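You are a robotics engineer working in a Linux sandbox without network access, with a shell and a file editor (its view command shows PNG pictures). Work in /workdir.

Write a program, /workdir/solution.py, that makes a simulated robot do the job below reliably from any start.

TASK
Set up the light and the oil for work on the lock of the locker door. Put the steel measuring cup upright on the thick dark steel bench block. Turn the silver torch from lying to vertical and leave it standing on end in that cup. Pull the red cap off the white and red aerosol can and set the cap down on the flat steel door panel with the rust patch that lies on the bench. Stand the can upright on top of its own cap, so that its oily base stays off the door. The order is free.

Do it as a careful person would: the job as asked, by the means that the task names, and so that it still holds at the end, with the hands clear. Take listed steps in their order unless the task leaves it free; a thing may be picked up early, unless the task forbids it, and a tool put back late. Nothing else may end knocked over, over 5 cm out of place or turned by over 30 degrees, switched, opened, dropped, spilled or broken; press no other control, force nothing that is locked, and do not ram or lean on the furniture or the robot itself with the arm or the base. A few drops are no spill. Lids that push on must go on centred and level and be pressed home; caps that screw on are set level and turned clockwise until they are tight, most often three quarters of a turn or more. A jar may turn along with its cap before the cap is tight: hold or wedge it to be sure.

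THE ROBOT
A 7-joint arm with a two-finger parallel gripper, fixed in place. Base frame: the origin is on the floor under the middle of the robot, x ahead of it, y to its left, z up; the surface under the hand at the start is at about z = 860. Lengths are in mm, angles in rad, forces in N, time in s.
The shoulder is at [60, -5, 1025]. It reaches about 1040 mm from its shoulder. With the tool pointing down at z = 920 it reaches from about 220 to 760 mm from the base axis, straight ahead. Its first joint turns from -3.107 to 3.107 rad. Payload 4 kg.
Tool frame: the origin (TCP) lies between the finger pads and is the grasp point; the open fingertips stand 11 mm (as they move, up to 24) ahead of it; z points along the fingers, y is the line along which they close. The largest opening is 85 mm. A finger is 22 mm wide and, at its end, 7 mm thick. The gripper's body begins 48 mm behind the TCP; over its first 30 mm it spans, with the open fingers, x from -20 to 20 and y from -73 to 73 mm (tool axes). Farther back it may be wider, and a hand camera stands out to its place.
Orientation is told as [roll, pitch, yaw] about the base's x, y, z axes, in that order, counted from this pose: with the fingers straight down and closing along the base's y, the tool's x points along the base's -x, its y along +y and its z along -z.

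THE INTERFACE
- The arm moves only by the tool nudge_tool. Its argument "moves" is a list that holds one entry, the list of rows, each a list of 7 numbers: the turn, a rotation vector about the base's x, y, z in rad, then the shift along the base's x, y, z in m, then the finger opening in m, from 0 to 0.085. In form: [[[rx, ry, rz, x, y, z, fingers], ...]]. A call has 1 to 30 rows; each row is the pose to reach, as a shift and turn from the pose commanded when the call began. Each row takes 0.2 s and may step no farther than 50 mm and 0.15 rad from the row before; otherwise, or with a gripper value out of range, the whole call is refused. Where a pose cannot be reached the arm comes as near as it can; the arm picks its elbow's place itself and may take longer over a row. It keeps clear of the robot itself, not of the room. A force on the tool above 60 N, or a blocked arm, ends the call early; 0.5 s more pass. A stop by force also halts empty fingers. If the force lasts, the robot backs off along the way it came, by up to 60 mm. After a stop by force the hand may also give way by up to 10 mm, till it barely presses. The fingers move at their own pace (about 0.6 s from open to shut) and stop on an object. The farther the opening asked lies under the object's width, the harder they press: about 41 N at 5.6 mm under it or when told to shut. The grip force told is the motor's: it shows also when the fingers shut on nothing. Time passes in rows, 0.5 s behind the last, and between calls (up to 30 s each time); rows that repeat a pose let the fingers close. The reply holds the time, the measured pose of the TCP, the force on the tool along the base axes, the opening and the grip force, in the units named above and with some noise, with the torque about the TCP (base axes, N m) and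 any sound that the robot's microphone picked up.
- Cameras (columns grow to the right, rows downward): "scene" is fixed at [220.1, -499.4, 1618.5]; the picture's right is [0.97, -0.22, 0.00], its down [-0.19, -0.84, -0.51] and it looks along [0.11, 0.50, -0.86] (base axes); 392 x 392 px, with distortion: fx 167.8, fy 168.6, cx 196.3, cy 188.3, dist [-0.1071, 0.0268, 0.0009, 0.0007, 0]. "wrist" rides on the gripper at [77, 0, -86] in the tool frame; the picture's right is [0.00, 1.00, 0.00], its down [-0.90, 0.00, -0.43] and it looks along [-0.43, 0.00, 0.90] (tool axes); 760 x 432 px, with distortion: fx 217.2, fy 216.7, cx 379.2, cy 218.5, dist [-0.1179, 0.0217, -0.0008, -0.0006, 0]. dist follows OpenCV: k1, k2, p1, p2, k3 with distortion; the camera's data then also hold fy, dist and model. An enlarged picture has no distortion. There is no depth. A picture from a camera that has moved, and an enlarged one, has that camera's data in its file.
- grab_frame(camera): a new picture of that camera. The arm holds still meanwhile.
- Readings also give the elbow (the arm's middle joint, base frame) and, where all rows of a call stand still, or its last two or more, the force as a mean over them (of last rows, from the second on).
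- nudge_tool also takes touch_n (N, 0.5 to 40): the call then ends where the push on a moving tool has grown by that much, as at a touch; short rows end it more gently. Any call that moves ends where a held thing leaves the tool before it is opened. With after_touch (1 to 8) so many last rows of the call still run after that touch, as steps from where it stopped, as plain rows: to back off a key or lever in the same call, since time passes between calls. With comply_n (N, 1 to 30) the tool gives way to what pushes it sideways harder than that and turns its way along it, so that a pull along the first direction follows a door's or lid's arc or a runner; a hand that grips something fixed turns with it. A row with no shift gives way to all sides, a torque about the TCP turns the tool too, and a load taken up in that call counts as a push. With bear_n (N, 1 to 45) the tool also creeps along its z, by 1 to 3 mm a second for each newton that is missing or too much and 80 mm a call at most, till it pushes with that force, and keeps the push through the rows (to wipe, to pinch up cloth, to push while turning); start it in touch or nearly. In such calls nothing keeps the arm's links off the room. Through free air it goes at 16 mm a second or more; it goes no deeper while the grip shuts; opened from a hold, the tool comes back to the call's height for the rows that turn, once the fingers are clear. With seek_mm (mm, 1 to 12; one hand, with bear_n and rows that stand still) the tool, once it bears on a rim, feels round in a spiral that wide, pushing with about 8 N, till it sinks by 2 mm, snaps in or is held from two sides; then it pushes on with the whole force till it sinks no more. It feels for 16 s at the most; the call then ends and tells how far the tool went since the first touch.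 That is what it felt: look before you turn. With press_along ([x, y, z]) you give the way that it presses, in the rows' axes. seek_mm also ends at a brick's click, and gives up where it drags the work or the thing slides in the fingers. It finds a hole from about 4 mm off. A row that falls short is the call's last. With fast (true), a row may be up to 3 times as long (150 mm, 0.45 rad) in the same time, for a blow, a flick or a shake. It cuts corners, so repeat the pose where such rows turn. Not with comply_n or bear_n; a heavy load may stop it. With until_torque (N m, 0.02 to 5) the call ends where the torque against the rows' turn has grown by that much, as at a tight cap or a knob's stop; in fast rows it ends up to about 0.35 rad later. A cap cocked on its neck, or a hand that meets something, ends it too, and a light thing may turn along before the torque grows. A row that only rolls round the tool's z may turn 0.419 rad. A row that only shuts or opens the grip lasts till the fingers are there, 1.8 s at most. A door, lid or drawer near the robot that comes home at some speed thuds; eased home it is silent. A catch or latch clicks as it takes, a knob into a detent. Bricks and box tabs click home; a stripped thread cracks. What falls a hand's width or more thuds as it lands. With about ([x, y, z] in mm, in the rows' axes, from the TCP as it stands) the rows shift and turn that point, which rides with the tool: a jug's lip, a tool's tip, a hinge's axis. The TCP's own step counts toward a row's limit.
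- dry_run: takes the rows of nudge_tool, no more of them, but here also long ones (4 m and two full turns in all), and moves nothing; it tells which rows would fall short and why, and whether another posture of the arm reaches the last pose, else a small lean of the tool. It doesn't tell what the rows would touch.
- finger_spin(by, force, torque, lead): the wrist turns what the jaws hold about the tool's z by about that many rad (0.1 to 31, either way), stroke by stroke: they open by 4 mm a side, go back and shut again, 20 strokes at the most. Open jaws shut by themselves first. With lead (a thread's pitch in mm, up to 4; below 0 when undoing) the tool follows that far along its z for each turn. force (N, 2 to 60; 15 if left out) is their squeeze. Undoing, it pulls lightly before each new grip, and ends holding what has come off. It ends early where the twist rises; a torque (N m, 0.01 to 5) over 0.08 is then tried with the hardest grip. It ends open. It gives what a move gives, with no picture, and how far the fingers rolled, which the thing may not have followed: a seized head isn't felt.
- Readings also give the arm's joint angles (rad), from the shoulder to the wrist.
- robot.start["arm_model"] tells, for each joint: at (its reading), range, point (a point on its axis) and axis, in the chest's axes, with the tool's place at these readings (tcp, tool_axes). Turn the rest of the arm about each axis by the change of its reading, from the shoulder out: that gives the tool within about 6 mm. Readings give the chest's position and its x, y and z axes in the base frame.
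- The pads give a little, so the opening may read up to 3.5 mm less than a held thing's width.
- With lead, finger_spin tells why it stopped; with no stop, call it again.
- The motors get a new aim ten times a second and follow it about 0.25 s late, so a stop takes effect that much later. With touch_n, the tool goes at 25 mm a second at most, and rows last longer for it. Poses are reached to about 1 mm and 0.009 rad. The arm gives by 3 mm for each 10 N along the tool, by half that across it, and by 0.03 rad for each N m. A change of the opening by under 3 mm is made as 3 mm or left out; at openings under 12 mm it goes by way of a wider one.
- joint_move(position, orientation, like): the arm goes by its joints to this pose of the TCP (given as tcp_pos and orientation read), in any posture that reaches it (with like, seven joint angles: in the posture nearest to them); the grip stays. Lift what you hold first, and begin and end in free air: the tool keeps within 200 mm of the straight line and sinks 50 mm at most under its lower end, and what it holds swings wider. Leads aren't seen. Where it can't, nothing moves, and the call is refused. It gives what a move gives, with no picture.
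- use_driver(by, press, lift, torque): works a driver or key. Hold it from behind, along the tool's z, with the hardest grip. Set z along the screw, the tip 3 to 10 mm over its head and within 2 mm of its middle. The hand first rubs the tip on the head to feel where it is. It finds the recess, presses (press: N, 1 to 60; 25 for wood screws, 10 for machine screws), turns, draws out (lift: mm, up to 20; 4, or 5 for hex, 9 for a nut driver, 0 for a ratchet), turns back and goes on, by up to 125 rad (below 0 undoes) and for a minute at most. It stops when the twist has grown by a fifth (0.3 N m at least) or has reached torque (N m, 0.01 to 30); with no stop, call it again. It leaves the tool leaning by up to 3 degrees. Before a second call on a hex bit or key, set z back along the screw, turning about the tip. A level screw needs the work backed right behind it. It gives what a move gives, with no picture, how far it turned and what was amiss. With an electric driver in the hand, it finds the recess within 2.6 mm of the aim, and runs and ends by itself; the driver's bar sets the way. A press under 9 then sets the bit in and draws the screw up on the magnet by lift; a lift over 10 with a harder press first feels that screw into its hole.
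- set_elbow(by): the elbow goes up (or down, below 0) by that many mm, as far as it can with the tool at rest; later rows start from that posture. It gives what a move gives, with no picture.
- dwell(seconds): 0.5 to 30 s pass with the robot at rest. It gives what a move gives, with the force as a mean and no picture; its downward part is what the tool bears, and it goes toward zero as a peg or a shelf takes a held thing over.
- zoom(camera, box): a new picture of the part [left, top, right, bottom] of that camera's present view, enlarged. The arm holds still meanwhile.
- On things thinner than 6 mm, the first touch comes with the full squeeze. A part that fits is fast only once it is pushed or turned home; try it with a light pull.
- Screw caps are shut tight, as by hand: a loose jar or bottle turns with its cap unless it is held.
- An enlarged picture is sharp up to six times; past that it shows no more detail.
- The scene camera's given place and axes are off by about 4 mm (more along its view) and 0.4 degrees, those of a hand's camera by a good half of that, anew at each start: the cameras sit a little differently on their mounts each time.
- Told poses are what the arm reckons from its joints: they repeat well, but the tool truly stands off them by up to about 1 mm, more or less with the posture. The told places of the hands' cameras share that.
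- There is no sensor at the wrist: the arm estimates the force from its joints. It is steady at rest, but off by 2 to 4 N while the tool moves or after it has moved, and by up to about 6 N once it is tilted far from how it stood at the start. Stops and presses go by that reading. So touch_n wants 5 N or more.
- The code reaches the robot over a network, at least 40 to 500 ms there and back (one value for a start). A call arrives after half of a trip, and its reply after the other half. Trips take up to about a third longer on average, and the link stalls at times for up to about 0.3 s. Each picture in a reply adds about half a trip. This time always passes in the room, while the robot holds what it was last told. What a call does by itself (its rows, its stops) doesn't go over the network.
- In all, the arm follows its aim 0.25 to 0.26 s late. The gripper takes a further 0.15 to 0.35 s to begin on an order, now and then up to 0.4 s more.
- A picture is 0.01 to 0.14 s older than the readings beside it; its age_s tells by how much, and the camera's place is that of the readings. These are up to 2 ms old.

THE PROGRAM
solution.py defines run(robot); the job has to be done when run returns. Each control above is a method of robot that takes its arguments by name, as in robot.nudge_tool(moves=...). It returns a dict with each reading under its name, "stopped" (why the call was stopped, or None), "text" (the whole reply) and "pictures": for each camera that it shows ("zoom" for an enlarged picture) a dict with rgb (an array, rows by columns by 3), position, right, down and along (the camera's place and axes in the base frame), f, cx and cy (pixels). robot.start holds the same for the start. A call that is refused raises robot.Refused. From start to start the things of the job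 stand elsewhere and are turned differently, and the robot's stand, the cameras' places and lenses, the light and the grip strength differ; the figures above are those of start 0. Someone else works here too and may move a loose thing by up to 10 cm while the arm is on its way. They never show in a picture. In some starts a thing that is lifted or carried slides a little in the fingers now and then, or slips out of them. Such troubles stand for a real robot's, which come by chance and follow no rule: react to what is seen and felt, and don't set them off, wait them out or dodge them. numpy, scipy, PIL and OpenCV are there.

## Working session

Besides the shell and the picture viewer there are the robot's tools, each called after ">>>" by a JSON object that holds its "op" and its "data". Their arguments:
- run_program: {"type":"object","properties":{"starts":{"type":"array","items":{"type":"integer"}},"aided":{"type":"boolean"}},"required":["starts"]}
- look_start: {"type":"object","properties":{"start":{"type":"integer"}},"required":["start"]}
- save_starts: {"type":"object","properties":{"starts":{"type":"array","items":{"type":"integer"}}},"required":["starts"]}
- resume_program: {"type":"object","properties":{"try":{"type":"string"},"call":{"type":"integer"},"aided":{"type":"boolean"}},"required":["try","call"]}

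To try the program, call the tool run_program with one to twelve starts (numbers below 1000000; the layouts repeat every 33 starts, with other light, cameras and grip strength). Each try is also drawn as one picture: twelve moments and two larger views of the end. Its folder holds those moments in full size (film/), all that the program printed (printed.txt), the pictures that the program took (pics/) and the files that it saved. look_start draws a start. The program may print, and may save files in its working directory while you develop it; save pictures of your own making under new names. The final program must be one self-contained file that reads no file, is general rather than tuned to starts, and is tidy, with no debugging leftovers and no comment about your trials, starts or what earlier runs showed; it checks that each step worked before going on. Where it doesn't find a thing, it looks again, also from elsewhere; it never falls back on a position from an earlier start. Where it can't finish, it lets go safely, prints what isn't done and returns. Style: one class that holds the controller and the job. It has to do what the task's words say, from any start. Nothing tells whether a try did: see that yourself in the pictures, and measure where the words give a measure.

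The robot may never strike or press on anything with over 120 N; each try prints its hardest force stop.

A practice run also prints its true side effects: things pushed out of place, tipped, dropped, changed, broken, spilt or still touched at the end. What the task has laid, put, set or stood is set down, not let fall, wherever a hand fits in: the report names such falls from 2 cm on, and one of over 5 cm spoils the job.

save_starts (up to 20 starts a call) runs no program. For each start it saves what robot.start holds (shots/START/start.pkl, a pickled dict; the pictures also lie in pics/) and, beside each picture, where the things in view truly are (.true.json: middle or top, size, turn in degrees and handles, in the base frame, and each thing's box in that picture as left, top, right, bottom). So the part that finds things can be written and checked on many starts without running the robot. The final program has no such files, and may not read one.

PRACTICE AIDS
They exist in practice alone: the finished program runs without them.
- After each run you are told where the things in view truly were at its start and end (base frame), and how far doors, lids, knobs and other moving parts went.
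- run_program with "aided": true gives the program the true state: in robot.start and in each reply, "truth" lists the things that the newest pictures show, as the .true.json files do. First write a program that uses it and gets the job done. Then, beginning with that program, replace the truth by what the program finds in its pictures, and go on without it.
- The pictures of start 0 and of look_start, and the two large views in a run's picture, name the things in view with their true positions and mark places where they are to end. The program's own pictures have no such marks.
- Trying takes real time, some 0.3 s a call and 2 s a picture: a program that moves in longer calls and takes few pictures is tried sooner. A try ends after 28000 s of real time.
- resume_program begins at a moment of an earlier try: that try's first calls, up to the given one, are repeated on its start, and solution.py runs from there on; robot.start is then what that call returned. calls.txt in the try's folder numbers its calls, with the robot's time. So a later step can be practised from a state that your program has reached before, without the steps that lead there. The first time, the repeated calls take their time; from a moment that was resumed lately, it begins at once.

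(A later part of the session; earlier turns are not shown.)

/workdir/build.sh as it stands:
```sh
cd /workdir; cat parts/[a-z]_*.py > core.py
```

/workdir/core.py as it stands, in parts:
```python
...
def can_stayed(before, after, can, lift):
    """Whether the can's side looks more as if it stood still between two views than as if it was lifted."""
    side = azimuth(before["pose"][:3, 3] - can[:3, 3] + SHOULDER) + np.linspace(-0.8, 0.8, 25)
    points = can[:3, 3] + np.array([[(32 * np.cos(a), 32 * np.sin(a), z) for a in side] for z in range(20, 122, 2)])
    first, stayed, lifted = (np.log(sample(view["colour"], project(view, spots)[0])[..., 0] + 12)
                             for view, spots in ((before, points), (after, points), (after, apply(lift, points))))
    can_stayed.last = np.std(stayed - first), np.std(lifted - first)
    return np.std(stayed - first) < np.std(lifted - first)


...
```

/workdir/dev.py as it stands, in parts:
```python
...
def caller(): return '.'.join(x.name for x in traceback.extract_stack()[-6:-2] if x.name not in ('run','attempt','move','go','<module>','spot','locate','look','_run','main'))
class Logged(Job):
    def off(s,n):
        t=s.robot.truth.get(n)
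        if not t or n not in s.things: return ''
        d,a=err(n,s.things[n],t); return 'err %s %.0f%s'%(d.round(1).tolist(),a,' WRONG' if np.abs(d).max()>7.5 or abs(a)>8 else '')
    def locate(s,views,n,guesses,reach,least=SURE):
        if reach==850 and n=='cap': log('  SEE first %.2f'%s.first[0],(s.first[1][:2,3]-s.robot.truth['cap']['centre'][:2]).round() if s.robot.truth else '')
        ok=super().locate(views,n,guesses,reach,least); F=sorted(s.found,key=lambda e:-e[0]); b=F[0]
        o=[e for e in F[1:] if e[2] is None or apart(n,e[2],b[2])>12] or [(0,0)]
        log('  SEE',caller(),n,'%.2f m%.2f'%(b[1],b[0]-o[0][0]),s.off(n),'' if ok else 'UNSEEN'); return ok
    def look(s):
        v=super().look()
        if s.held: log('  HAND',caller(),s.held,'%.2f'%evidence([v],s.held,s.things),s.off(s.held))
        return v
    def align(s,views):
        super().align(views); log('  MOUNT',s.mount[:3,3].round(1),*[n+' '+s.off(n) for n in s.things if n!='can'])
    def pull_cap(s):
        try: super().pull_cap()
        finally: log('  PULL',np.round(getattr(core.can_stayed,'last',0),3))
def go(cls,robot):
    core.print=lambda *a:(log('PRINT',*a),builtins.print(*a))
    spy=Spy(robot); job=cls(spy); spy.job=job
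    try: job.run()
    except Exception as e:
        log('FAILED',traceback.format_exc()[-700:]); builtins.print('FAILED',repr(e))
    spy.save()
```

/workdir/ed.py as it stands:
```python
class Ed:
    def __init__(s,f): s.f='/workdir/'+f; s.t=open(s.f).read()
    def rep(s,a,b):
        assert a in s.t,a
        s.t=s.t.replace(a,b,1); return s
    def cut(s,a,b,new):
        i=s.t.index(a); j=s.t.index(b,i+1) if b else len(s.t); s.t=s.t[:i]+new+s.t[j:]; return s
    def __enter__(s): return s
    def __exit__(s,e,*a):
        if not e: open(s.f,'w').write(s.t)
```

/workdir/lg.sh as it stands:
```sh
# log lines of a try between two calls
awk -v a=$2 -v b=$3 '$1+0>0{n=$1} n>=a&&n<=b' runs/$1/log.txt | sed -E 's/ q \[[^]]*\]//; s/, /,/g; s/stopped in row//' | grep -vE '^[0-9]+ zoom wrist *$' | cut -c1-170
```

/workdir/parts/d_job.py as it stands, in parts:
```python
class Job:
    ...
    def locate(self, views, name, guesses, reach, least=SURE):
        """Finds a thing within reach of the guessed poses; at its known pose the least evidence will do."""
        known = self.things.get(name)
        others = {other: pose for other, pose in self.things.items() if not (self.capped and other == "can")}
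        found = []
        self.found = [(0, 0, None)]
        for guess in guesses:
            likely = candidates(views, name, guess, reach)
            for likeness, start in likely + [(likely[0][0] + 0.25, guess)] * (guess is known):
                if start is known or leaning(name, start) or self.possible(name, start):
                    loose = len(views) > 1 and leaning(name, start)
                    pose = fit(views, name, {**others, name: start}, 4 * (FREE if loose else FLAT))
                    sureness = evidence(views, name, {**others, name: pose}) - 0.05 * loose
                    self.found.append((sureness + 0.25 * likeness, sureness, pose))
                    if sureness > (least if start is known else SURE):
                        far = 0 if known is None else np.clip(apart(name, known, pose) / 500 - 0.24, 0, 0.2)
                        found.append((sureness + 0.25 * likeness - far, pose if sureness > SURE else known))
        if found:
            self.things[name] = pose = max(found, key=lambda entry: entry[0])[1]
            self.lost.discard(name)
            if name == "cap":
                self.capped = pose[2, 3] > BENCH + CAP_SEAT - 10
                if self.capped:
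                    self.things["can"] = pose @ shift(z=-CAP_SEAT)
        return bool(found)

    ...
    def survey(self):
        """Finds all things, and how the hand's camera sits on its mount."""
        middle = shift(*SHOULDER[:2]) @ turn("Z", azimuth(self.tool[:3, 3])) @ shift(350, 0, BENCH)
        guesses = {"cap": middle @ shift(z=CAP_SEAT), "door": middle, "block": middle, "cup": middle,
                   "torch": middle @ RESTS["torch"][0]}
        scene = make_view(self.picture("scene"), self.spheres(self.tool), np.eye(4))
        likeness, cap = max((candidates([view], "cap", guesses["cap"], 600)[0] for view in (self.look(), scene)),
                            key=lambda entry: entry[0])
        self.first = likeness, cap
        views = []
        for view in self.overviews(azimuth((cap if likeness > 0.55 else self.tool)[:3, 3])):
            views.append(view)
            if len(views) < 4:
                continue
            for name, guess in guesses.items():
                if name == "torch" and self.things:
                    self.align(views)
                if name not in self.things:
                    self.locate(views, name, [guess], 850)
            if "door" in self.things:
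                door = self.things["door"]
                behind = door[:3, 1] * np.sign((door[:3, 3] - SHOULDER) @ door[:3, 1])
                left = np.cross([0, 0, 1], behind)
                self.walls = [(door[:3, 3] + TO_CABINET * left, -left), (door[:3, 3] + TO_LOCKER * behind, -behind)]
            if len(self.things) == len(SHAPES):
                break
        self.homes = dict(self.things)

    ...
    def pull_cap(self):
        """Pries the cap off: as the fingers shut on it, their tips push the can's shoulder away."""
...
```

>>> {"op": "run_program", "data": {"starts": [1,6,8,9,19,21,22,23], "aided": true}}

```text
start 1: the program ran to its end; ended at 213 s after 133 calls; force stops 0; side effects: none; picture: runs/026_start1/film.png
truly, at the start (base frame, mm): measuring cup middle [574.0, 85.0, 886.0], turned -159.0 degrees; steel bench block middle [227.0, 537.0, 885.0], turned -46.0 degrees; torch middle [751.0, -24.0, 882.0], turned 126.0 degrees; penetrating oil can middle [504.0, 237.0, 941.0], turned 72.0 degrees; locker box door panel middle [501.0, 539.0, 870.0], turned -47.0 degrees; lid middle [504.0, 237.0, 1013.0], turned 72.0 degrees
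truly, at the end (base frame, mm): measuring cup middle [229.0, 579.0, 936.0], turned 87.0 degrees; steel bench block middle [227.0, 537.0, 885.0], turned -46.0 degrees; torch middle [229.0, 536.0, 997.0], turned 137.0 degrees; penetrating oil can middle [502.0, 539.0, 1006.0], turned 138.0 degrees; locker box door panel middle [501.0, 539.0, 870.0], turned -47.0 degrees; lid middle [501.0, 539.0, 903.0], turned 93.0 degrees; locker box door stop middle [654.0, 594.0, 985.0], turned to 40.0 degrees (shut -45.0, open 60.0); spare locker key middle [597.0, 336.0, 862.0], turned 25.0 degrees; left fixing tab middle [744.0, 631.0, 1125.0], turned to 50.0 degrees (shut 0.0, open 60.0); screw tray middle [697.0, 272.0, 869.0], turned -45.0 degrees; locker box hinge middle [840.0, 409.0, 985.0], turned to 0.0 degrees (shut 0.0, open 95.0); right fixing tab middle [907.0, 468.0, 1125.0], turned to 50.0 degrees (shut 0.0, open 60.0); steel locker box middle [840.0, 560.0, 987.0], turned -45.0 degrees
truly, parts that move: locker box hinge turns from 0 (shut) to 95 (open) degrees: 0 at the start, 0 to 0 on the way, 0 at the end; middle bench drawer slides from 0 (shut) to 320 (open) mm: 0 at the start, 0 to 0 on the way, 0 at the end; locker box door stop turns from -45 (shut) to 60 (open) degrees: 40 at the start, 40 to 40 on the way, 40 at the end; left bench drawer slides from 0 (shut) to 320 (open) mm: 0 at the start, 0 to 0 on the way, 0 at the end; locker box door lock barrel turns from 0 (shut) to 360 (open) degrees: -0 at the start, -0 to -0 on the way, 0 at the end; left fixing tab turns from 0 (shut) to 60 (open) degrees: 50 at the start, 50 to 50 on the way, 50 at the end; right fixing tab turns from 0 (shut) to 60 (open) degrees: 50 at the start, 50 to 50 on the way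, 50 at the end; bent end of the strip turns from 0 (shut) to 60 (open) degrees: 35 at the start, 35 to 35 on the way, 35 at the end

start 6: the program ran to its end; ended at 222 s after 125 calls; force stops 0; side effects: none; picture: runs/026_start6/film.png
truly, at the start (base frame, mm): measuring cup middle [486.0, 269.0, 886.0], turned -128.0 degrees; steel bench block middle [195.0, 495.0, 885.0], turned 180.0 degrees; torch middle [707.0, -17.0, 882.0], turned -143.0 degrees; penetrating oil can middle [316.0, 351.0, 941.0], turned 74.0 degrees; locker box door panel middle [466.0, 645.0, 870.0], turned -47.0 degrees; lid middle [316.0, 351.0, 1013.0], turned 74.0 degrees
truly, at the end (base frame, mm): measuring cup middle [217.0, 529.0, 936.0], turned 58.0 degrees; steel bench block middle [195.0, 495.0, 885.0], turned 180.0 degrees; torch middle [194.0, 493.0, 997.0], turned 138.0 degrees; penetrating oil can middle [451.0, 581.0, 1006.0], turned 43.0 degrees; locker box door panel middle [466.0, 645.0, 870.0], turned -47.0 degrees; lid middle [451.0, 583.0, 903.0], turned 73.0 degrees; spare locker key middle [562.0, 442.0, 862.0], turned 25.0 degrees; locker box door stop middle [619.0, 701.0, 985.0], turned to 40.0 degrees (shut -45.0, open 60.0); screw tray middle [661.0, 378.0, 869.0], turned -45.0 degrees; left fixing tab middle [709.0, 737.0, 1125.0], turned to 50.0 degrees (shut 0.0, open 60.0); locker box hinge middle [805.0, 515.0, 985.0], turned to 0.0 degrees (shut 0.0, open 95.0); right fixing tab middle [871.0, 574.0, 1125.0], turned to 50.0 degrees (shut 0.0, open 60.0); steel locker box middle [805.0, 666.0, 987.0], turned -45.0 degrees; screwdriver middle [787.0, 284.0, 872.0], turned 35.0 degrees
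truly, parts that move: left bench drawer slides from 0 (shut) to 320 (open) mm: 0 at the start, 0 to 0 on the way, 0 at the end; locker box door stop turns from -45 (shut) to 60 (open) degrees: 40 at the start, 40 to 40 on the way, 40 at the end; left fixing tab turns from 0 (shut) to 60 (open) degrees: 50 at the start, 50 to 50 on the way, 50 at the end; locker box hinge turns from 0 (shut) to 95 (open) degrees: 0 at the start, 0 to 0 on the way, 0 at the end; locker box door lock barrel turns from 0 (shut) to 360 (open) degrees: -0 at the start, -0 to -0 on the way, 0 at the end; middle bench drawer slides from 0 (shut) to 320 (open) mm: 0 at the start, 0 to 0 on the way, 0 at the end; right fixing tab turns from 0 (shut) to 60 (open) degrees: 50 at the start, 50 to 50 on the way, 50 at the end; bent end of the strip turns from 0 (shut) to 60 (open) degrees: 35 at the start, 35 to 35 on the way, 35 at the end

start 8: the program ran to its end; ended at 189 s after 120 calls; force stops 0; side effects: none; picture: runs/026_start8/film.png
truly, at the start (base frame, mm): measuring cup middle [486.0, -231.0, 886.0], turned 8.0 degrees; steel bench block middle [582.0, 323.0, 885.0], turned -112.0 degrees; torch middle [464.0, -513.0, 882.0], turned 114.0 degrees; penetrating oil can middle [446.0, -52.0, 941.0], turned 74.0 degrees; locker box door panel middle [785.0, 76.0, 870.0], turned -92.0 degrees; lid middle [446.0, -52.0, 1013.0], turned 74.0 degrees
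truly, at the end (base frame, mm): measuring cup middle [610.0, 354.0, 936.0], turned 47.0 degrees; steel bench block middle [582.0, 323.0, 885.0], turned -112.0 degrees; torch middle [581.0, 324.0, 997.0], turned 82.0 degrees; penetrating oil can middle [756.0, 41.0, 1006.0], turned 132.0 degrees; locker box door panel middle [785.0, 76.0, 870.0], turned -92.0 degrees; lid middle [756.0, 41.0, 903.0], turned 91.0 degrees; spare locker key middle [710.0, -135.0, 862.0], turned -20.0 degrees; locker box door stop middle [933.0, 8.0, 985.0], turned to 40.0 degrees (shut -45.0, open 60.0); hinge screw middle [714.0, -211.0, 865.0], turned -70.0 degrees; hinge screw middle [757.0, -214.0, 865.0], turned -150.0 degrees; left fixing tab middle [1022.0, -30.0, 1125.0], turned to 50.0 degrees (shut 0.0, open 60.0); hinge screw middle [751.0, -246.0, 865.0], turned 10.0 degrees; screw tray middle [735.0, -250.0, 869.0], turned -90.0 degrees; locker box hinge middle [934.0, -255.0, 985.0], turned to 0.0 degrees (shut 0.0, open 95.0); right fixing tab middle [1022.0, -260.0, 1125.0], turned to 50.0 degrees (shut 0.0, open 60.0); steel locker box middle [1040.0, -148.0, 987.0], turned -90.0 degrees
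truly, parts that move: left bench drawer slides from 0 (shut) to 320 (open) mm: 0 at the start, 0 to 0 on the way, 0 at the end; middle bench drawer slides from 0 (shut) to 320 (open) mm: 0 at the start, 0 to 0 on the way, 0 at the end; locker box door stop turns from -45 (shut) to 60 (open) degrees: 40 at the start, 40 to 40 on the way, 40 at the end; left fixing tab turns from 0 (shut) to 60 (open) degrees: 50 at the start, 50 to 50 on the way, 50 at the end; locker box hinge turns from 0 (shut) to 95 (open) degrees: 0 at the start, 0 to 0 on the way, 0 at the end; locker box door lock barrel turns from 0 (shut) to 360 (open) degrees: -0 at the start, -0 to -0 on the way, 0 at the end; right bench drawer slides from 0 (shut) to 320 (open) mm: 0 at the start, 0 to 0 on the way, 0 at the end; right fixing tab turns from 0 (shut) to 60 (open) degrees: 50 at the start, 50 to 50 on the way, 50 at the end

start 9: the program ran to its end; ended at 224 s after 131 calls; force stops 0; side effects: none; picture: runs/026_start9/film.png
truly, at the start (base frame, mm): measuring cup middle [442.0, 146.0, 886.0], turned -117.0 degrees; steel bench block middle [191.0, 372.0, 885.0], turned 137.0 degrees; torch middle [684.0, 12.0, 882.0], turned -1.0 degrees; penetrating oil can middle [448.0, 359.0, 941.0], turned 138.0 degrees; locker box door panel middle [466.0, 574.0, 870.0], turned -47.0 degrees; lid middle [448.0, 359.0, 1013.0], turned 138.0 degrees
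truly, at the end (base frame, mm): measuring cup middle [217.0, 406.0, 936.0], turned 55.0 degrees; steel bench block middle [191.0, 372.0, 885.0], turned 137.0 degrees; torch middle [188.0, 369.0, 997.0], turned 52.0 degrees; penetrating oil can middle [490.0, 550.0, 1006.0], turned -179.0 degrees; locker box door panel middle [466.0, 574.0, 870.0], turned -47.0 degrees; lid middle [491.0, 550.0, 903.0], turned 140.0 degrees; locker box door stop middle [619.0, 630.0, 985.0], turned to 40.0 degrees (shut -45.0, open 60.0); left fixing tab middle [709.0, 667.0, 1125.0], turned to 50.0 degrees (shut 0.0, open 60.0); spare locker key middle [562.0, 371.0, 862.0], turned 25.0 degrees; locker box hinge middle [805.0, 445.0, 985.0], turned to 0.0 degrees (shut 0.0, open 95.0); screw tray middle [661.0, 308.0, 869.0], turned -45.0 degrees; steel locker box middle [804.0, 596.0, 987.0], turned -45.0 degrees; screwdriver middle [787.0, 213.0, 872.0], turned 35.0 degrees
truly, parts that move: locker box door stop turns from -45 (shut) to 60 (open) degrees: 40 at the start, 40 to 40 on the way, 40 at the end; locker box hinge turns from 0 (shut) to 95 (open) degrees: 0 at the start, 0 to 0 on the way, 0 at the end; left fixing tab turns from 0 (shut) to 60 (open) degrees: 50 at the start, 50 to 50 on the way, 50 at the end; left bench drawer slides from 0 (shut) to 320 (open) mm: 0 at the start, 0 to 0 on the way, 0 at the end; middle bench drawer slides from 0 (shut) to 320 (open) mm: 0 at the start, 0 to 0 on the way, 0 at the end; locker box door lock barrel turns from 0 (shut) to 360 (open) degrees: -0 at the start, -0 to -0 on the way, 0 at the end; right bench drawer slides from 0 (shut) to 320 (open) mm: 0 at the start, 0 to 0 on the way, 0 at the end; bent end of the strip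 turns from 0 (shut) to 60 (open) degrees: 35 at the start, 35 to 35 on the way, 35 at the end
move: the torch has left the fingers

start 19: the program ran to its end; ended at 338 s after 176 calls; force stops 0; side effects: none; picture: runs/026_start19/film.png
truly, at the start (base frame, mm): measuring cup middle [393.0, 121.0, 886.0], turned 61.0 degrees; steel bench block middle [125.0, 385.0, 885.0], turned 161.0 degrees; torch middle [677.0, -163.0, 882.0], turned -10.0 degrees; penetrating oil can middle [360.0, 317.0, 941.0], turned -151.0 degrees; locker box door panel middle [395.0, 574.0, 870.0], turned -47.0 degrees; lid middle [360.0, 317.0, 1013.0], turned -151.0 degrees
truly, at the end (base frame, mm): measuring cup middle [121.0, 426.0, 936.0], turned 95.0 degrees; steel bench block middle [125.0, 385.0, 885.0], turned 161.0 degrees; torch middle [120.0, 382.0, 997.0], turned 23.0 degrees; penetrating oil can middle [395.0, 575.0, 1006.0], turned 57.0 degrees; locker box door panel middle [395.0, 574.0, 870.0], turned -47.0 degrees; lid middle [395.0, 574.0, 903.0], turned -140.0 degrees; locker box door stop middle [548.0, 630.0, 985.0], turned to 40.0 degrees (shut -45.0, open 60.0); left fixing tab middle [638.0, 667.0, 1125.0], turned to 50.0 degrees (shut 0.0, open 60.0); spare locker key middle [491.0, 371.0, 862.0], turned 25.0 degrees; locker box hinge middle [734.0, 445.0, 985.0], turned to 0.0 degrees (shut 0.0, open 95.0); screw tray middle [590.0, 308.0, 869.0], turned -45.0 degrees; right fixing tab middle [801.0, 504.0, 1125.0], turned to 50.0 degrees (shut 0.0, open 60.0); steel locker box middle [734.0, 596.0, 987.0], turned -45.0 degrees
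truly, parts that move: locker box door stop turns from -45 (shut) to 60 (open) degrees: 40 at the start, 40 to 40 on the way, 40 at the end; locker box hinge turns from 0 (shut) to 95 (open) degrees: 0 at the start, 0 to 0 on the way, 0 at the end; left fixing tab turns from 0 (shut) to 60 (open) degrees: 50 at the start, 50 to 50 on the way, 50 at the end; locker box door lock barrel turns from 0 (shut) to 360 (open) degrees: -0 at the start, -0 to -0 on the way, 0 at the end; right fixing tab turns from 0 (shut) to 60 (open) degrees: 50 at the start, 50 to 50 on the way, 50 at the end; vice jaw slides from 0 (shut) to 80 (open) mm: 0 at the start, 0 to 0 on the way, 0 at the end; vice screw bar turns from 0 (shut) to 200 (open) degrees: 0 at the start, 0 to 0 on the way, 0 at the end; bent end of the strip turns from 0 (shut) to 60 (open) degrees: 35 at the start, 35 to 35 on the way, 35 at the end
move: the can has left the fingers
move: the torch has left the fingers
move: the torch has left the fingers

start 21: the program ran to its end; ended at 170 s after 111 calls; force stops 0; side effects: none; picture: runs/026_start21/film.png
truly, at the start (base frame, mm): measuring cup middle [345.0, 223.0, 886.0], turned -45.0 degrees; steel bench block middle [199.0, 444.0, 885.0], turned -40.0 degrees; torch middle [557.0, 23.0, 882.0], turned -97.0 degrees; penetrating oil can middle [484.0, 160.0, 941.0], turned -66.0 degrees; locker box door panel middle [431.0, 539.0, 870.0], turned -47.0 degrees; lid middle [484.0, 160.0, 1013.0], turned -66.0 degrees
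truly, at the end (base frame, mm): measuring cup middle [222.0, 479.0, 936.0], turned 56.0 degrees; steel bench block middle [199.0, 444.0, 885.0], turned -40.0 degrees; torch middle [199.0, 442.0, 997.0], turned 139.0 degrees; penetrating oil can middle [433.0, 537.0, 1006.0], turned 4.0 degrees; locker box door panel middle [431.0, 539.0, 870.0], turned -47.0 degrees; lid middle [432.0, 538.0, 903.0], turned -26.0 degrees; locker box door stop middle [584.0, 594.0, 985.0], turned to 40.0 degrees (shut -45.0, open 60.0); left fixing tab middle [673.0, 631.0, 1125.0], turned to 50.0 degrees (shut 0.0, open 60.0); spare locker key middle [527.0, 336.0, 862.0], turned 25.0 degrees; locker box hinge middle [770.0, 409.0, 985.0], turned to 0.0 degrees (shut 0.0, open 95.0); screw tray middle [626.0, 272.0, 869.0], turned -45.0 degrees; right fixing tab middle [836.0, 468.0, 1125.0], turned to 50.0 degrees (shut 0.0, open 60.0); steel locker box middle [769.0, 560.0, 987.0], turned -45.0 degrees
truly, parts that move: middle bench drawer slides from 0 (shut) to 320 (open) mm: 0 at the start, 0 to 0 on the way, 0 at the end; locker box hinge turns from 0 (shut) to 95 (open) degrees: 0 at the start, 0 to 0 on the way, 0 at the end; locker box door stop turns from -45 (shut) to 60 (open) degrees: 40 at the start, 40 to 40 on the way, 40 at the end; left fixing tab turns from 0 (shut) to 60 (open) degrees: 50 at the start, 50 to 50 on the way, 50 at the end; locker box door lock barrel turns from 0 (shut) to 360 (open) degrees: -0 at the start, -0 to -0 on the way, 0 at the end; right fixing tab turns from 0 (shut) to 60 (open) degrees: 50 at the start, 50 to 50 on the way, 50 at the end

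start 22: the program ran to its end; ended at 231 s after 121 calls; force stops 0; side effects: none; picture: runs/026_start22/film.png
truly, at the start (base frame, mm): measuring cup middle [541.0, 78.0, 886.0], turned -112.0 degrees; steel bench block middle [240.0, 315.0, 885.0], turned 112.0 degrees; torch middle [674.0, -64.0, 882.0], turned -33.0 degrees; penetrating oil can middle [413.0, 267.0, 941.0], turned -40.0 degrees; locker box door panel middle [395.0, 574.0, 870.0], turned -47.0 degrees; lid middle [413.0, 267.0, 1013.0], turned -40.0 degrees
truly, at the end (base frame, mm): measuring cup middle [271.0, 344.0, 936.0], turned 44.0 degrees; steel bench block middle [240.0, 315.0, 885.0], turned 112.0 degrees; torch middle [239.0, 315.0, 997.0], turned 126.0 degrees; penetrating oil can middle [395.0, 575.0, 1006.0], turned 18.0 degrees; locker box door panel middle [395.0, 574.0, 870.0], turned -47.0 degrees; lid middle [395.0, 575.0, 903.0], turned -10.0 degrees; locker box door stop middle [548.0, 630.0, 985.0], turned to 40.0 degrees (shut -45.0, open 60.0); left fixing tab middle [638.0, 667.0, 1125.0], turned to 50.0 degrees (shut 0.0, open 60.0); spare locker key middle [491.0, 371.0, 862.0], turned 25.0 degrees; locker box hinge middle [734.0, 445.0, 985.0], turned to 0.0 degrees (shut 0.0, open 95.0); screw tray middle [590.0, 308.0, 869.0], turned -45.0 degrees; right fixing tab middle [801.0, 504.0, 1125.0], turned to 50.0 degrees (shut 0.0, open 60.0); steel locker box middle [734.0, 596.0, 987.0], turned -45.0 degrees
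truly, parts that move: locker box hinge turns from 0 (shut) to 95 (open) degrees: 0 at the start, 0 to 0 on the way, 0 at the end; middle bench drawer slides from 0 (shut) to 320 (open) mm: 0 at the start, 0 to 0 on the way, 0 at the end; locker box door stop turns from -45 (shut) to 60 (open) degrees: 40 at the start, 40 to 40 on the way, 40 at the end; locker box door lock barrel turns from 0 (shut) to 360 (open) degrees: -0 at the start, -0 to -0 on the way, -0 at the end; left fixing tab turns from 0 (shut) to 60 (open) degrees: 50 at the start, 50 to 50 on the way, 50 at the end; left bench drawer slides from 0 (shut) to 320 (open) mm: 0 at the start, 0 to 0 on the way, 0 at the end; right fixing tab turns from 0 (shut) to 60 (open) degrees: 50 at the start, 50 to 50 on the way, 50 at the end; bent end of the strip turns from 0 (shut) to 60 (open) degrees: 35 at the start, 35 to 35 on the way, 35 at the end

start 23: the program ran to its end; ended at 175 s after 111 calls; force stops 0; side effects: none; picture: runs/026_start23/film.png
truly, at the start (base frame, mm): measuring cup middle [460.0, 148.0, 886.0], turned 30.0 degrees; steel bench block middle [62.0, 519.0, 885.0], turned -70.0 degrees; torch middle [575.0, -42.0, 882.0], turned 116.0 degrees; penetrating oil can middle [274.0, 248.0, 941.0], turned 69.0 degrees; locker box door panel middle [395.0, 574.0, 870.0], turned -47.0 degrees; lid middle [274.0, 248.0, 1013.0], turned 69.0 degrees
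truly, at the end (base frame, mm): measuring cup middle [63.0, 561.0, 936.0], turned 89.0 degrees; steel bench block middle [62.0, 519.0, 885.0], turned -70.0 degrees; torch middle [63.0, 517.0, 997.0], turned 155.0 degrees; penetrating oil can middle [399.0, 573.0, 1006.0], turned 134.0 degrees; locker box door panel middle [395.0, 574.0, 870.0], turned -47.0 degrees; lid middle [398.0, 572.0, 903.0], turned 74.0 degrees; locker box door stop middle [548.0, 630.0, 985.0], turned to 40.0 degrees (shut -45.0, open 60.0); left fixing tab middle [638.0, 666.0, 1125.0], turned to 50.0 degrees (shut 0.0, open 60.0); spare locker key middle [491.0, 371.0, 862.0], turned 25.0 degrees; locker box hinge middle [734.0, 444.0, 985.0], turned to 0.0 degrees (shut 0.0, open 95.0); screw tray middle [590.0, 308.0, 869.0], turned -45.0 degrees; right fixing tab middle [801.0, 504.0, 1125.0], turned to 50.0 degrees (shut 0.0, open 60.0); steel locker box middle [734.0, 595.0, 987.0], turned -45.0 degrees
truly, parts that move: left bench drawer slides from 0 (shut) to 320 (open) mm: 0 at the start, 0 to 0 on the way, 0 at the end; locker box door stop turns from -45 (shut) to 60 (open) degrees: 40 at the start, 40 to 40 on the way, 40 at the end; left fixing tab turns from 0 (shut) to 60 (open) degrees: 50 at the start, 50 to 50 on the way, 50 at the end; locker box hinge turns from 0 (shut) to 95 (open) degrees: 0 at the start, 0 to 0 on the way, 0 at the end; right fixing tab turns from 0 (shut) to 60 (open) degrees: 50 at the start, 50 to 50 on the way, 50 at the end; locker box door lock barrel turns from 0 (shut) to 360 (open) degrees: -0 at the start, -0 to -0 on the way, 0 at the end
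```

```bash
cd /workdir && python sm.py 026 24
```

```text
026_start1 cap0.50chec door0.73put block0.87chec cup0.33put torch0.35chec can0.58chec 
   21 t37 ull_cap pull_cap fingers MOVED can [5,-9,2] dy0 t3 MOVED cap [3,-5,2] dy0 t3 
   23 t40 ap pull_cap grip fingers MOVED can [-5,8,-1] dy0 t1 MOVED cap [-3,5,-1] dy0 t1 pop5@1006.2 PULL [0.032 0.175] 
   76 t118 take approach straight MOVED cup [29,63,0] dy-10 t0 
   77 zoom wrist  MOVED cup [13,27,0] dy-4 t0 
   SEE take.approach cup 0.55 m0.10 err [-11.7,-17.1,0.0] 5 WRONG
026_start6 cap0.65carr door0.61put block0.74surv cup0.30chec torch0.37chec can0.52chec pop2@1006.6 PULL [0.024 0.214] 
   66 t115 take approach straight MOVED cup [-56,3,0] dy-3 t0 
   67 zoom wrist  MOVED cup [-21,1,0] dy0 t0 
   SEE take.approach cup 0.40 m0.15 err [-1.8,-3.4,0.0] -35 WRONG
026_start8 cap0.49chec door0.85carr block0.50carr cup0.32put torch0.36chec can0.57appr pop4@1005.2 PULL [0.022 0.187]
026_start9 cap0.56chec door0.79put block0.77surv cup0.31chec torch0.42chec can0.66chec pop1@1007.9 PULL [0.026 0.152] slid tor 
   PRINT move: the torch has left the fingers 
   97 t160 recover fingers MOVED torch [2,-1,-1] dy-1 t108 
   SEE take.search torch 0.51 m0.04 err [0.8,-0.1,-0.0] 9 WRONG
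026_start19 cap0.34carr door0.70surv block0.76surv cup0.26chec torch0.43chec can0.49appr pop4@1006.4 PULL [0.023 0.174] slid can 
   PRINT move: the can has left the fingers 
   PRINT move: the torch has left the fingers slid tor 
   PRINT move: the torch has left the fingers 
   142 t266 recover fingers MOVED torch [-28,4,-5] dy6 t143
026_start21 cap0.48chec door0.81put block0.86surv cup0.35chec torch0.38chec can0.58appr pop2@1006.7 PULL [0.021 0.174]
026_start22 cap0.54chec door0.67surv block0.65surv cup0.19appr torch0.31chec can0.69chec 
   SEE survey door 0.67 m0.44 err [1.1,7.9,0.0] -0 WRONG pop1@1007.2 PULL [0.048 0.194] 
   64 t120 take approach straight MOVED cup [-59,23,0] dy5 t0 
   65 zoom wrist  MOVED cup [-20,8,0] dy2 t0 
   SEE take.approach cup 0.19 m0.04 err [83.6,-31.9,0.0] -7 WRONG UNSEEN
026_start23 cap0.56put door0.63put block0.64put cup0.29put torch0.41chec can0.58chec pop2@1006.6 PULL [0.026 0.188]
```

```bash
cd /workdir && sh lg.sh 026_start1 12 34; sh lg.sh 026_start22 1 11 | head -30
```

```text
  SEE take.approach cap 0.92 m1.15 err [0.8,-0.2,0.0] 0 
13 t28 take approach straight [506,236,1060.4] F [-1,0,2] w 85.2 0  
  SEE take.approach cap 0.93 m1.14 err [0.6,-0.5,0.0] 0 
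15 t29 take approach straight [504,237,1051.2] F [-1,0,2] w 85.2 0  
16 t32 take approach straight [505,236,1006.6] F [0,0,2] w 85.2 0  
  SEE take.approach cap 0.81 m0.97 err [0.8,-0.3,0.0] 0 
18 t33 take approach straight [505,236,1006.7] F [0,0,1] w 85.2 0  
19 t34 ll_cap pull_cap straight [504,237,1005.1] F [0,1,1] w 85.2 0  
20 t36 ap pull_cap grip fingers [504,237,1005.4] F [-2,1,1] w 66.0 20  
21 t37 ull_cap pull_cap fingers [504,237,1004.7] F [-1,0,0] w 79.7 0   MOVED can [5,-9,2] dy0 t3 MOVED cap [3,-5,2] dy0 t3
22 t38 ll_cap pull_cap straight [506,235,1006.8] F [-1,0,1] w 79.9 0  
23 t40 ap pull_cap grip fingers [506,236,1006.7] F [-1,-2,1] w 66.0 20   MOVED can [-5,8,-1] dy0 t1 MOVED cap [-3,5,-1] dy0 t1
24 t41 ull_cap pull_cap fingers [506,236,1006.8] F [-1,-1,2] w 79.9 0  
25 t42 ll_cap pull_cap straight [505,237,1006.7] F [-1,-1,2] w 79.9 0  
26 t44 ap pull_cap grip fingers [505,236,1006.2] F [0,0,2] w 66.0 21  
27 t46 ull_cap pull_cap fingers [505,236,1006.2] F [0,0,1] w 79.9 0  
28 t46 ll_cap pull_cap straight [505,236,1006.2] F [0,-1,1] w 79.9 0  
29 t49 ap pull_cap grip fingers [505,236,1006.5] F [-2,0,4] w 66.0 20  
30 t50 ull_cap pull_cap fingers [505,236,1005.9] F [-1,0,1] w 79.9 0  
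31 t51 ll_cap pull_cap straight [505,236,1005.0] F [-2,1,1] w 79.9 0  
32 t53 ap pull_cap grip fingers [505,236,1006.2] F [0,0,3] w 66.0 21   heard: pop
33 zoom wrist | cap in hand [-1. -1. -9.] y72 t0
  HAND take.pull_cap.pull_cap cap 0.50 err [0.8,0.7,-2.0] 0
34 t55 ll_cap pull_cap straight [505,236,1020.7] F [0,0,0] w 66.0 21  | cap in hand [-1.  0. -8.] y72 t0
1 zoom scene 
3 t6 survey overviews unwind [347,278,1229.9] F [0,-1,-2] w 85.3 0  
5 t10 survey overviews travel [374,248,1230.3] F [0,1,0] w 85.3 0  
7 t15 survey overviews travel [440,125,1229.2] F [0,0,0] w 85.3 0  
9 t18 survey overviews travel [526,-62,1230.9] F [-1,1,-1] w 85.3 0  
  SEE first 1.01 [-3.  9.]
  SEE survey cap 0.66 m0.78 err [1.7,5.7,0.0] 0 
  SEE survey door 0.67 m0.44 err [1.1,7.9,0.0] -0 WRONG 
  SEE survey block 0.65 m0.51 err [-5.7,2.3,0.0] -0 
  SEE survey cup 0.52 m0.14 err [3.5,3.2,0.0] 0 
  MOUNT [ 2.7  3.1 -0.4] cap err [-0.3,1.3,0.0] 0 door err [-0.2,1.6,0.0] 0 block err [0.2,0.7,0.0] 0 cup err [0.0,0.6,0.0] -0
  SEE survey torch 0.65 m0.21 err [0.7,0.1,-0.0] 1 
11 t31 take approach travel [412,269,1105.8] F [0,-2,0] w 85.3 0  
```

```bash
cd /workdir && python - <<'E'
from ed import Ed
with Ed('parts/d_job.py') as e:
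    e.rep('''        self.found = [(0, 0, None)]
''','')
    e.rep('''                    self.found.append((sureness + 0.25 * likeness, sureness, pose))
''','')
    e.rep('''        self.first = likeness, cap
''','')
with Ed('parts/c_see.py') as e:
    e.rep('''    can_stayed.last = np.std(stayed - first), np.std(lifted - first)
''','')
with Ed('dev.py') as e:
    e.cut("        if reach==850 and n=='cap'","        o=[e for","        REC.clear(); ok=super().locate(views,n,guesses,reach,least); s.found=REC+[(0,0,None)]; F=sorted(s.found,key=lambda e:-e[0]); b=F[0]\n")
    e.cut("    def pull_cap(s)","def go(","")
    e.rep("class Logged(Job):","""REC=[]; _ev=core.evidence
def _rec(views,name,things):
    x=_ev(views,name,things); REC.append((x,x,things[name])); return x
core.evidence=_rec
class Logged(Job):""")
E
sh build.sh; awk 'length>110{print FILENAME": "FNR": "length}' core.py | wc -l;  awk 'length>110{print FNR": "length": "$0}' core.py; python -m pyflakes core.py 2>&1 | head
```

```text
26
245: 111:     pose[:3, :3] = Rotation.from_matrix(np.c_[picture["right"], picture["down"], picture["along"]]).as_matrix()
262: 111:     return cv2.remap(image, pixels.astype(np.float32), None, cv2.INTER_LINEAR, borderMode=cv2.BORDER_REPLICATE)
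433: 113:             tint = sample(view["tint"], project(view, points)[0][:, None] + normals[:, None] * across[..., None])
447: 116:     points = can[:3, 3] + np.array([[(32 * np.cos(a), 32 * np.sin(a), z) for a in side] for z in range(20, 122, 2)])
449: 114:                              for view, spots in ((before, points), (after, points), (after, apply(lift, points))))
466: 112:         dx, dy = (cv2.Sobel(colour, -1, *way, scale=1 / 8) / (colour[..., :1] + 12) for way in ((1, 0), (0, 1)))
468: 118:         plan = plan + seen[..., None] * np.dstack([(dx ** 2 - dy ** 2).sum(-1) / total, (2 * dx * dy).sum(-1) / total,
571: 112:         free = np.minimum(points[..., 2] - floors, np.linalg.norm(points[..., :2] - SHOULDER[:2], axis=-1) - 90)
582: 120:             return self.clearance(poses, self.reply["width"], (self.held,), apply(self.in_hand, POINTS[self.held][::2]))
596: 120:             wanted = [free[end] - 2 + 0.15 * np.linalg.norm(way[:, :3, 3] - way[end, :3, 3], axis=1) for end in (0, -1)]
602: 113:         reached = np.r_[0, np.cumsum(np.max(np.array([gap(a, b) for a, b in zip(way, way[1:])]) / pace, axis=1))]
604: 117:         marks = np.interp(np.arange(count) + 1, [0, 2, count - 2, count], [0, ease, reached[-1] - ease, reached[-1]])
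605: 114:         self.rows(list(pose_of(np.stack([np.interp(marks, reached, angles) for angles in joints_of(way).T], -1))))
653: 114:                 probes[:, 2] = np.clip(apply(where, POINTS[other])[:, 2].max() - 0.5, low + 8, max(high, low + 8))
654: 113:                 nested = {name, other} in ({"cap", "can"}, {"cup", "torch"}) and upright(pose) and upright(where)
714: 114:         poses = np.array([self.perch(azimuth(spot) + swing, distance, spin) for swing in np.arange(-1.2, 0.7, 0.2)
733: 113:         likeness, cap = max((candidates([view], "cap", guesses["cap"], 600)[0] for view in (self.look(), scene)),
749: 116:                 self.walls = [(door[:3, 3] + TO_CABINET * left, -left), (door[:3, 3] + TO_LOCKER * behind, -behind)]
774: 111:                 guesses += [shift(*self.things[other][:3, 3]) @ shift(z=level)] if other in self.things else []
796: 113:         best = min(np.argsort(costs)[:30], key=lambda i: costs[i] - 10 * min(self.in_sight(name, poses[i]), 0.6))
811: 115:         """A cost that grows as the hand, on its way to a grip, nears other things; endless where it meets them."""
823: 116:             return options((shift(z=28) @ facing(a, tilt), 2 * tilt) for a in around(24) for tilt in (0, 0.25, 0.5))
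825: 118:             return options((shift(z=26) @ facing(a, 0.75) @ turn("Z", spin), 0) for a in around(24) for spin in spins)
856: 111:         """The cheapest pair of a grip and one of the goals for a thing, held or not; None if there is none."""
949: 116:         """Brings the held thing to where its support is in sight. Gives its goal in the support's frame, if any."""
959: 119:                 (shift(*turn("Z", heading)[:3, :3] @ (-back, side, up)) @ over, np.linalg.norm((back, side, up)) / 100)
python3.13: No module named pyflakes
```

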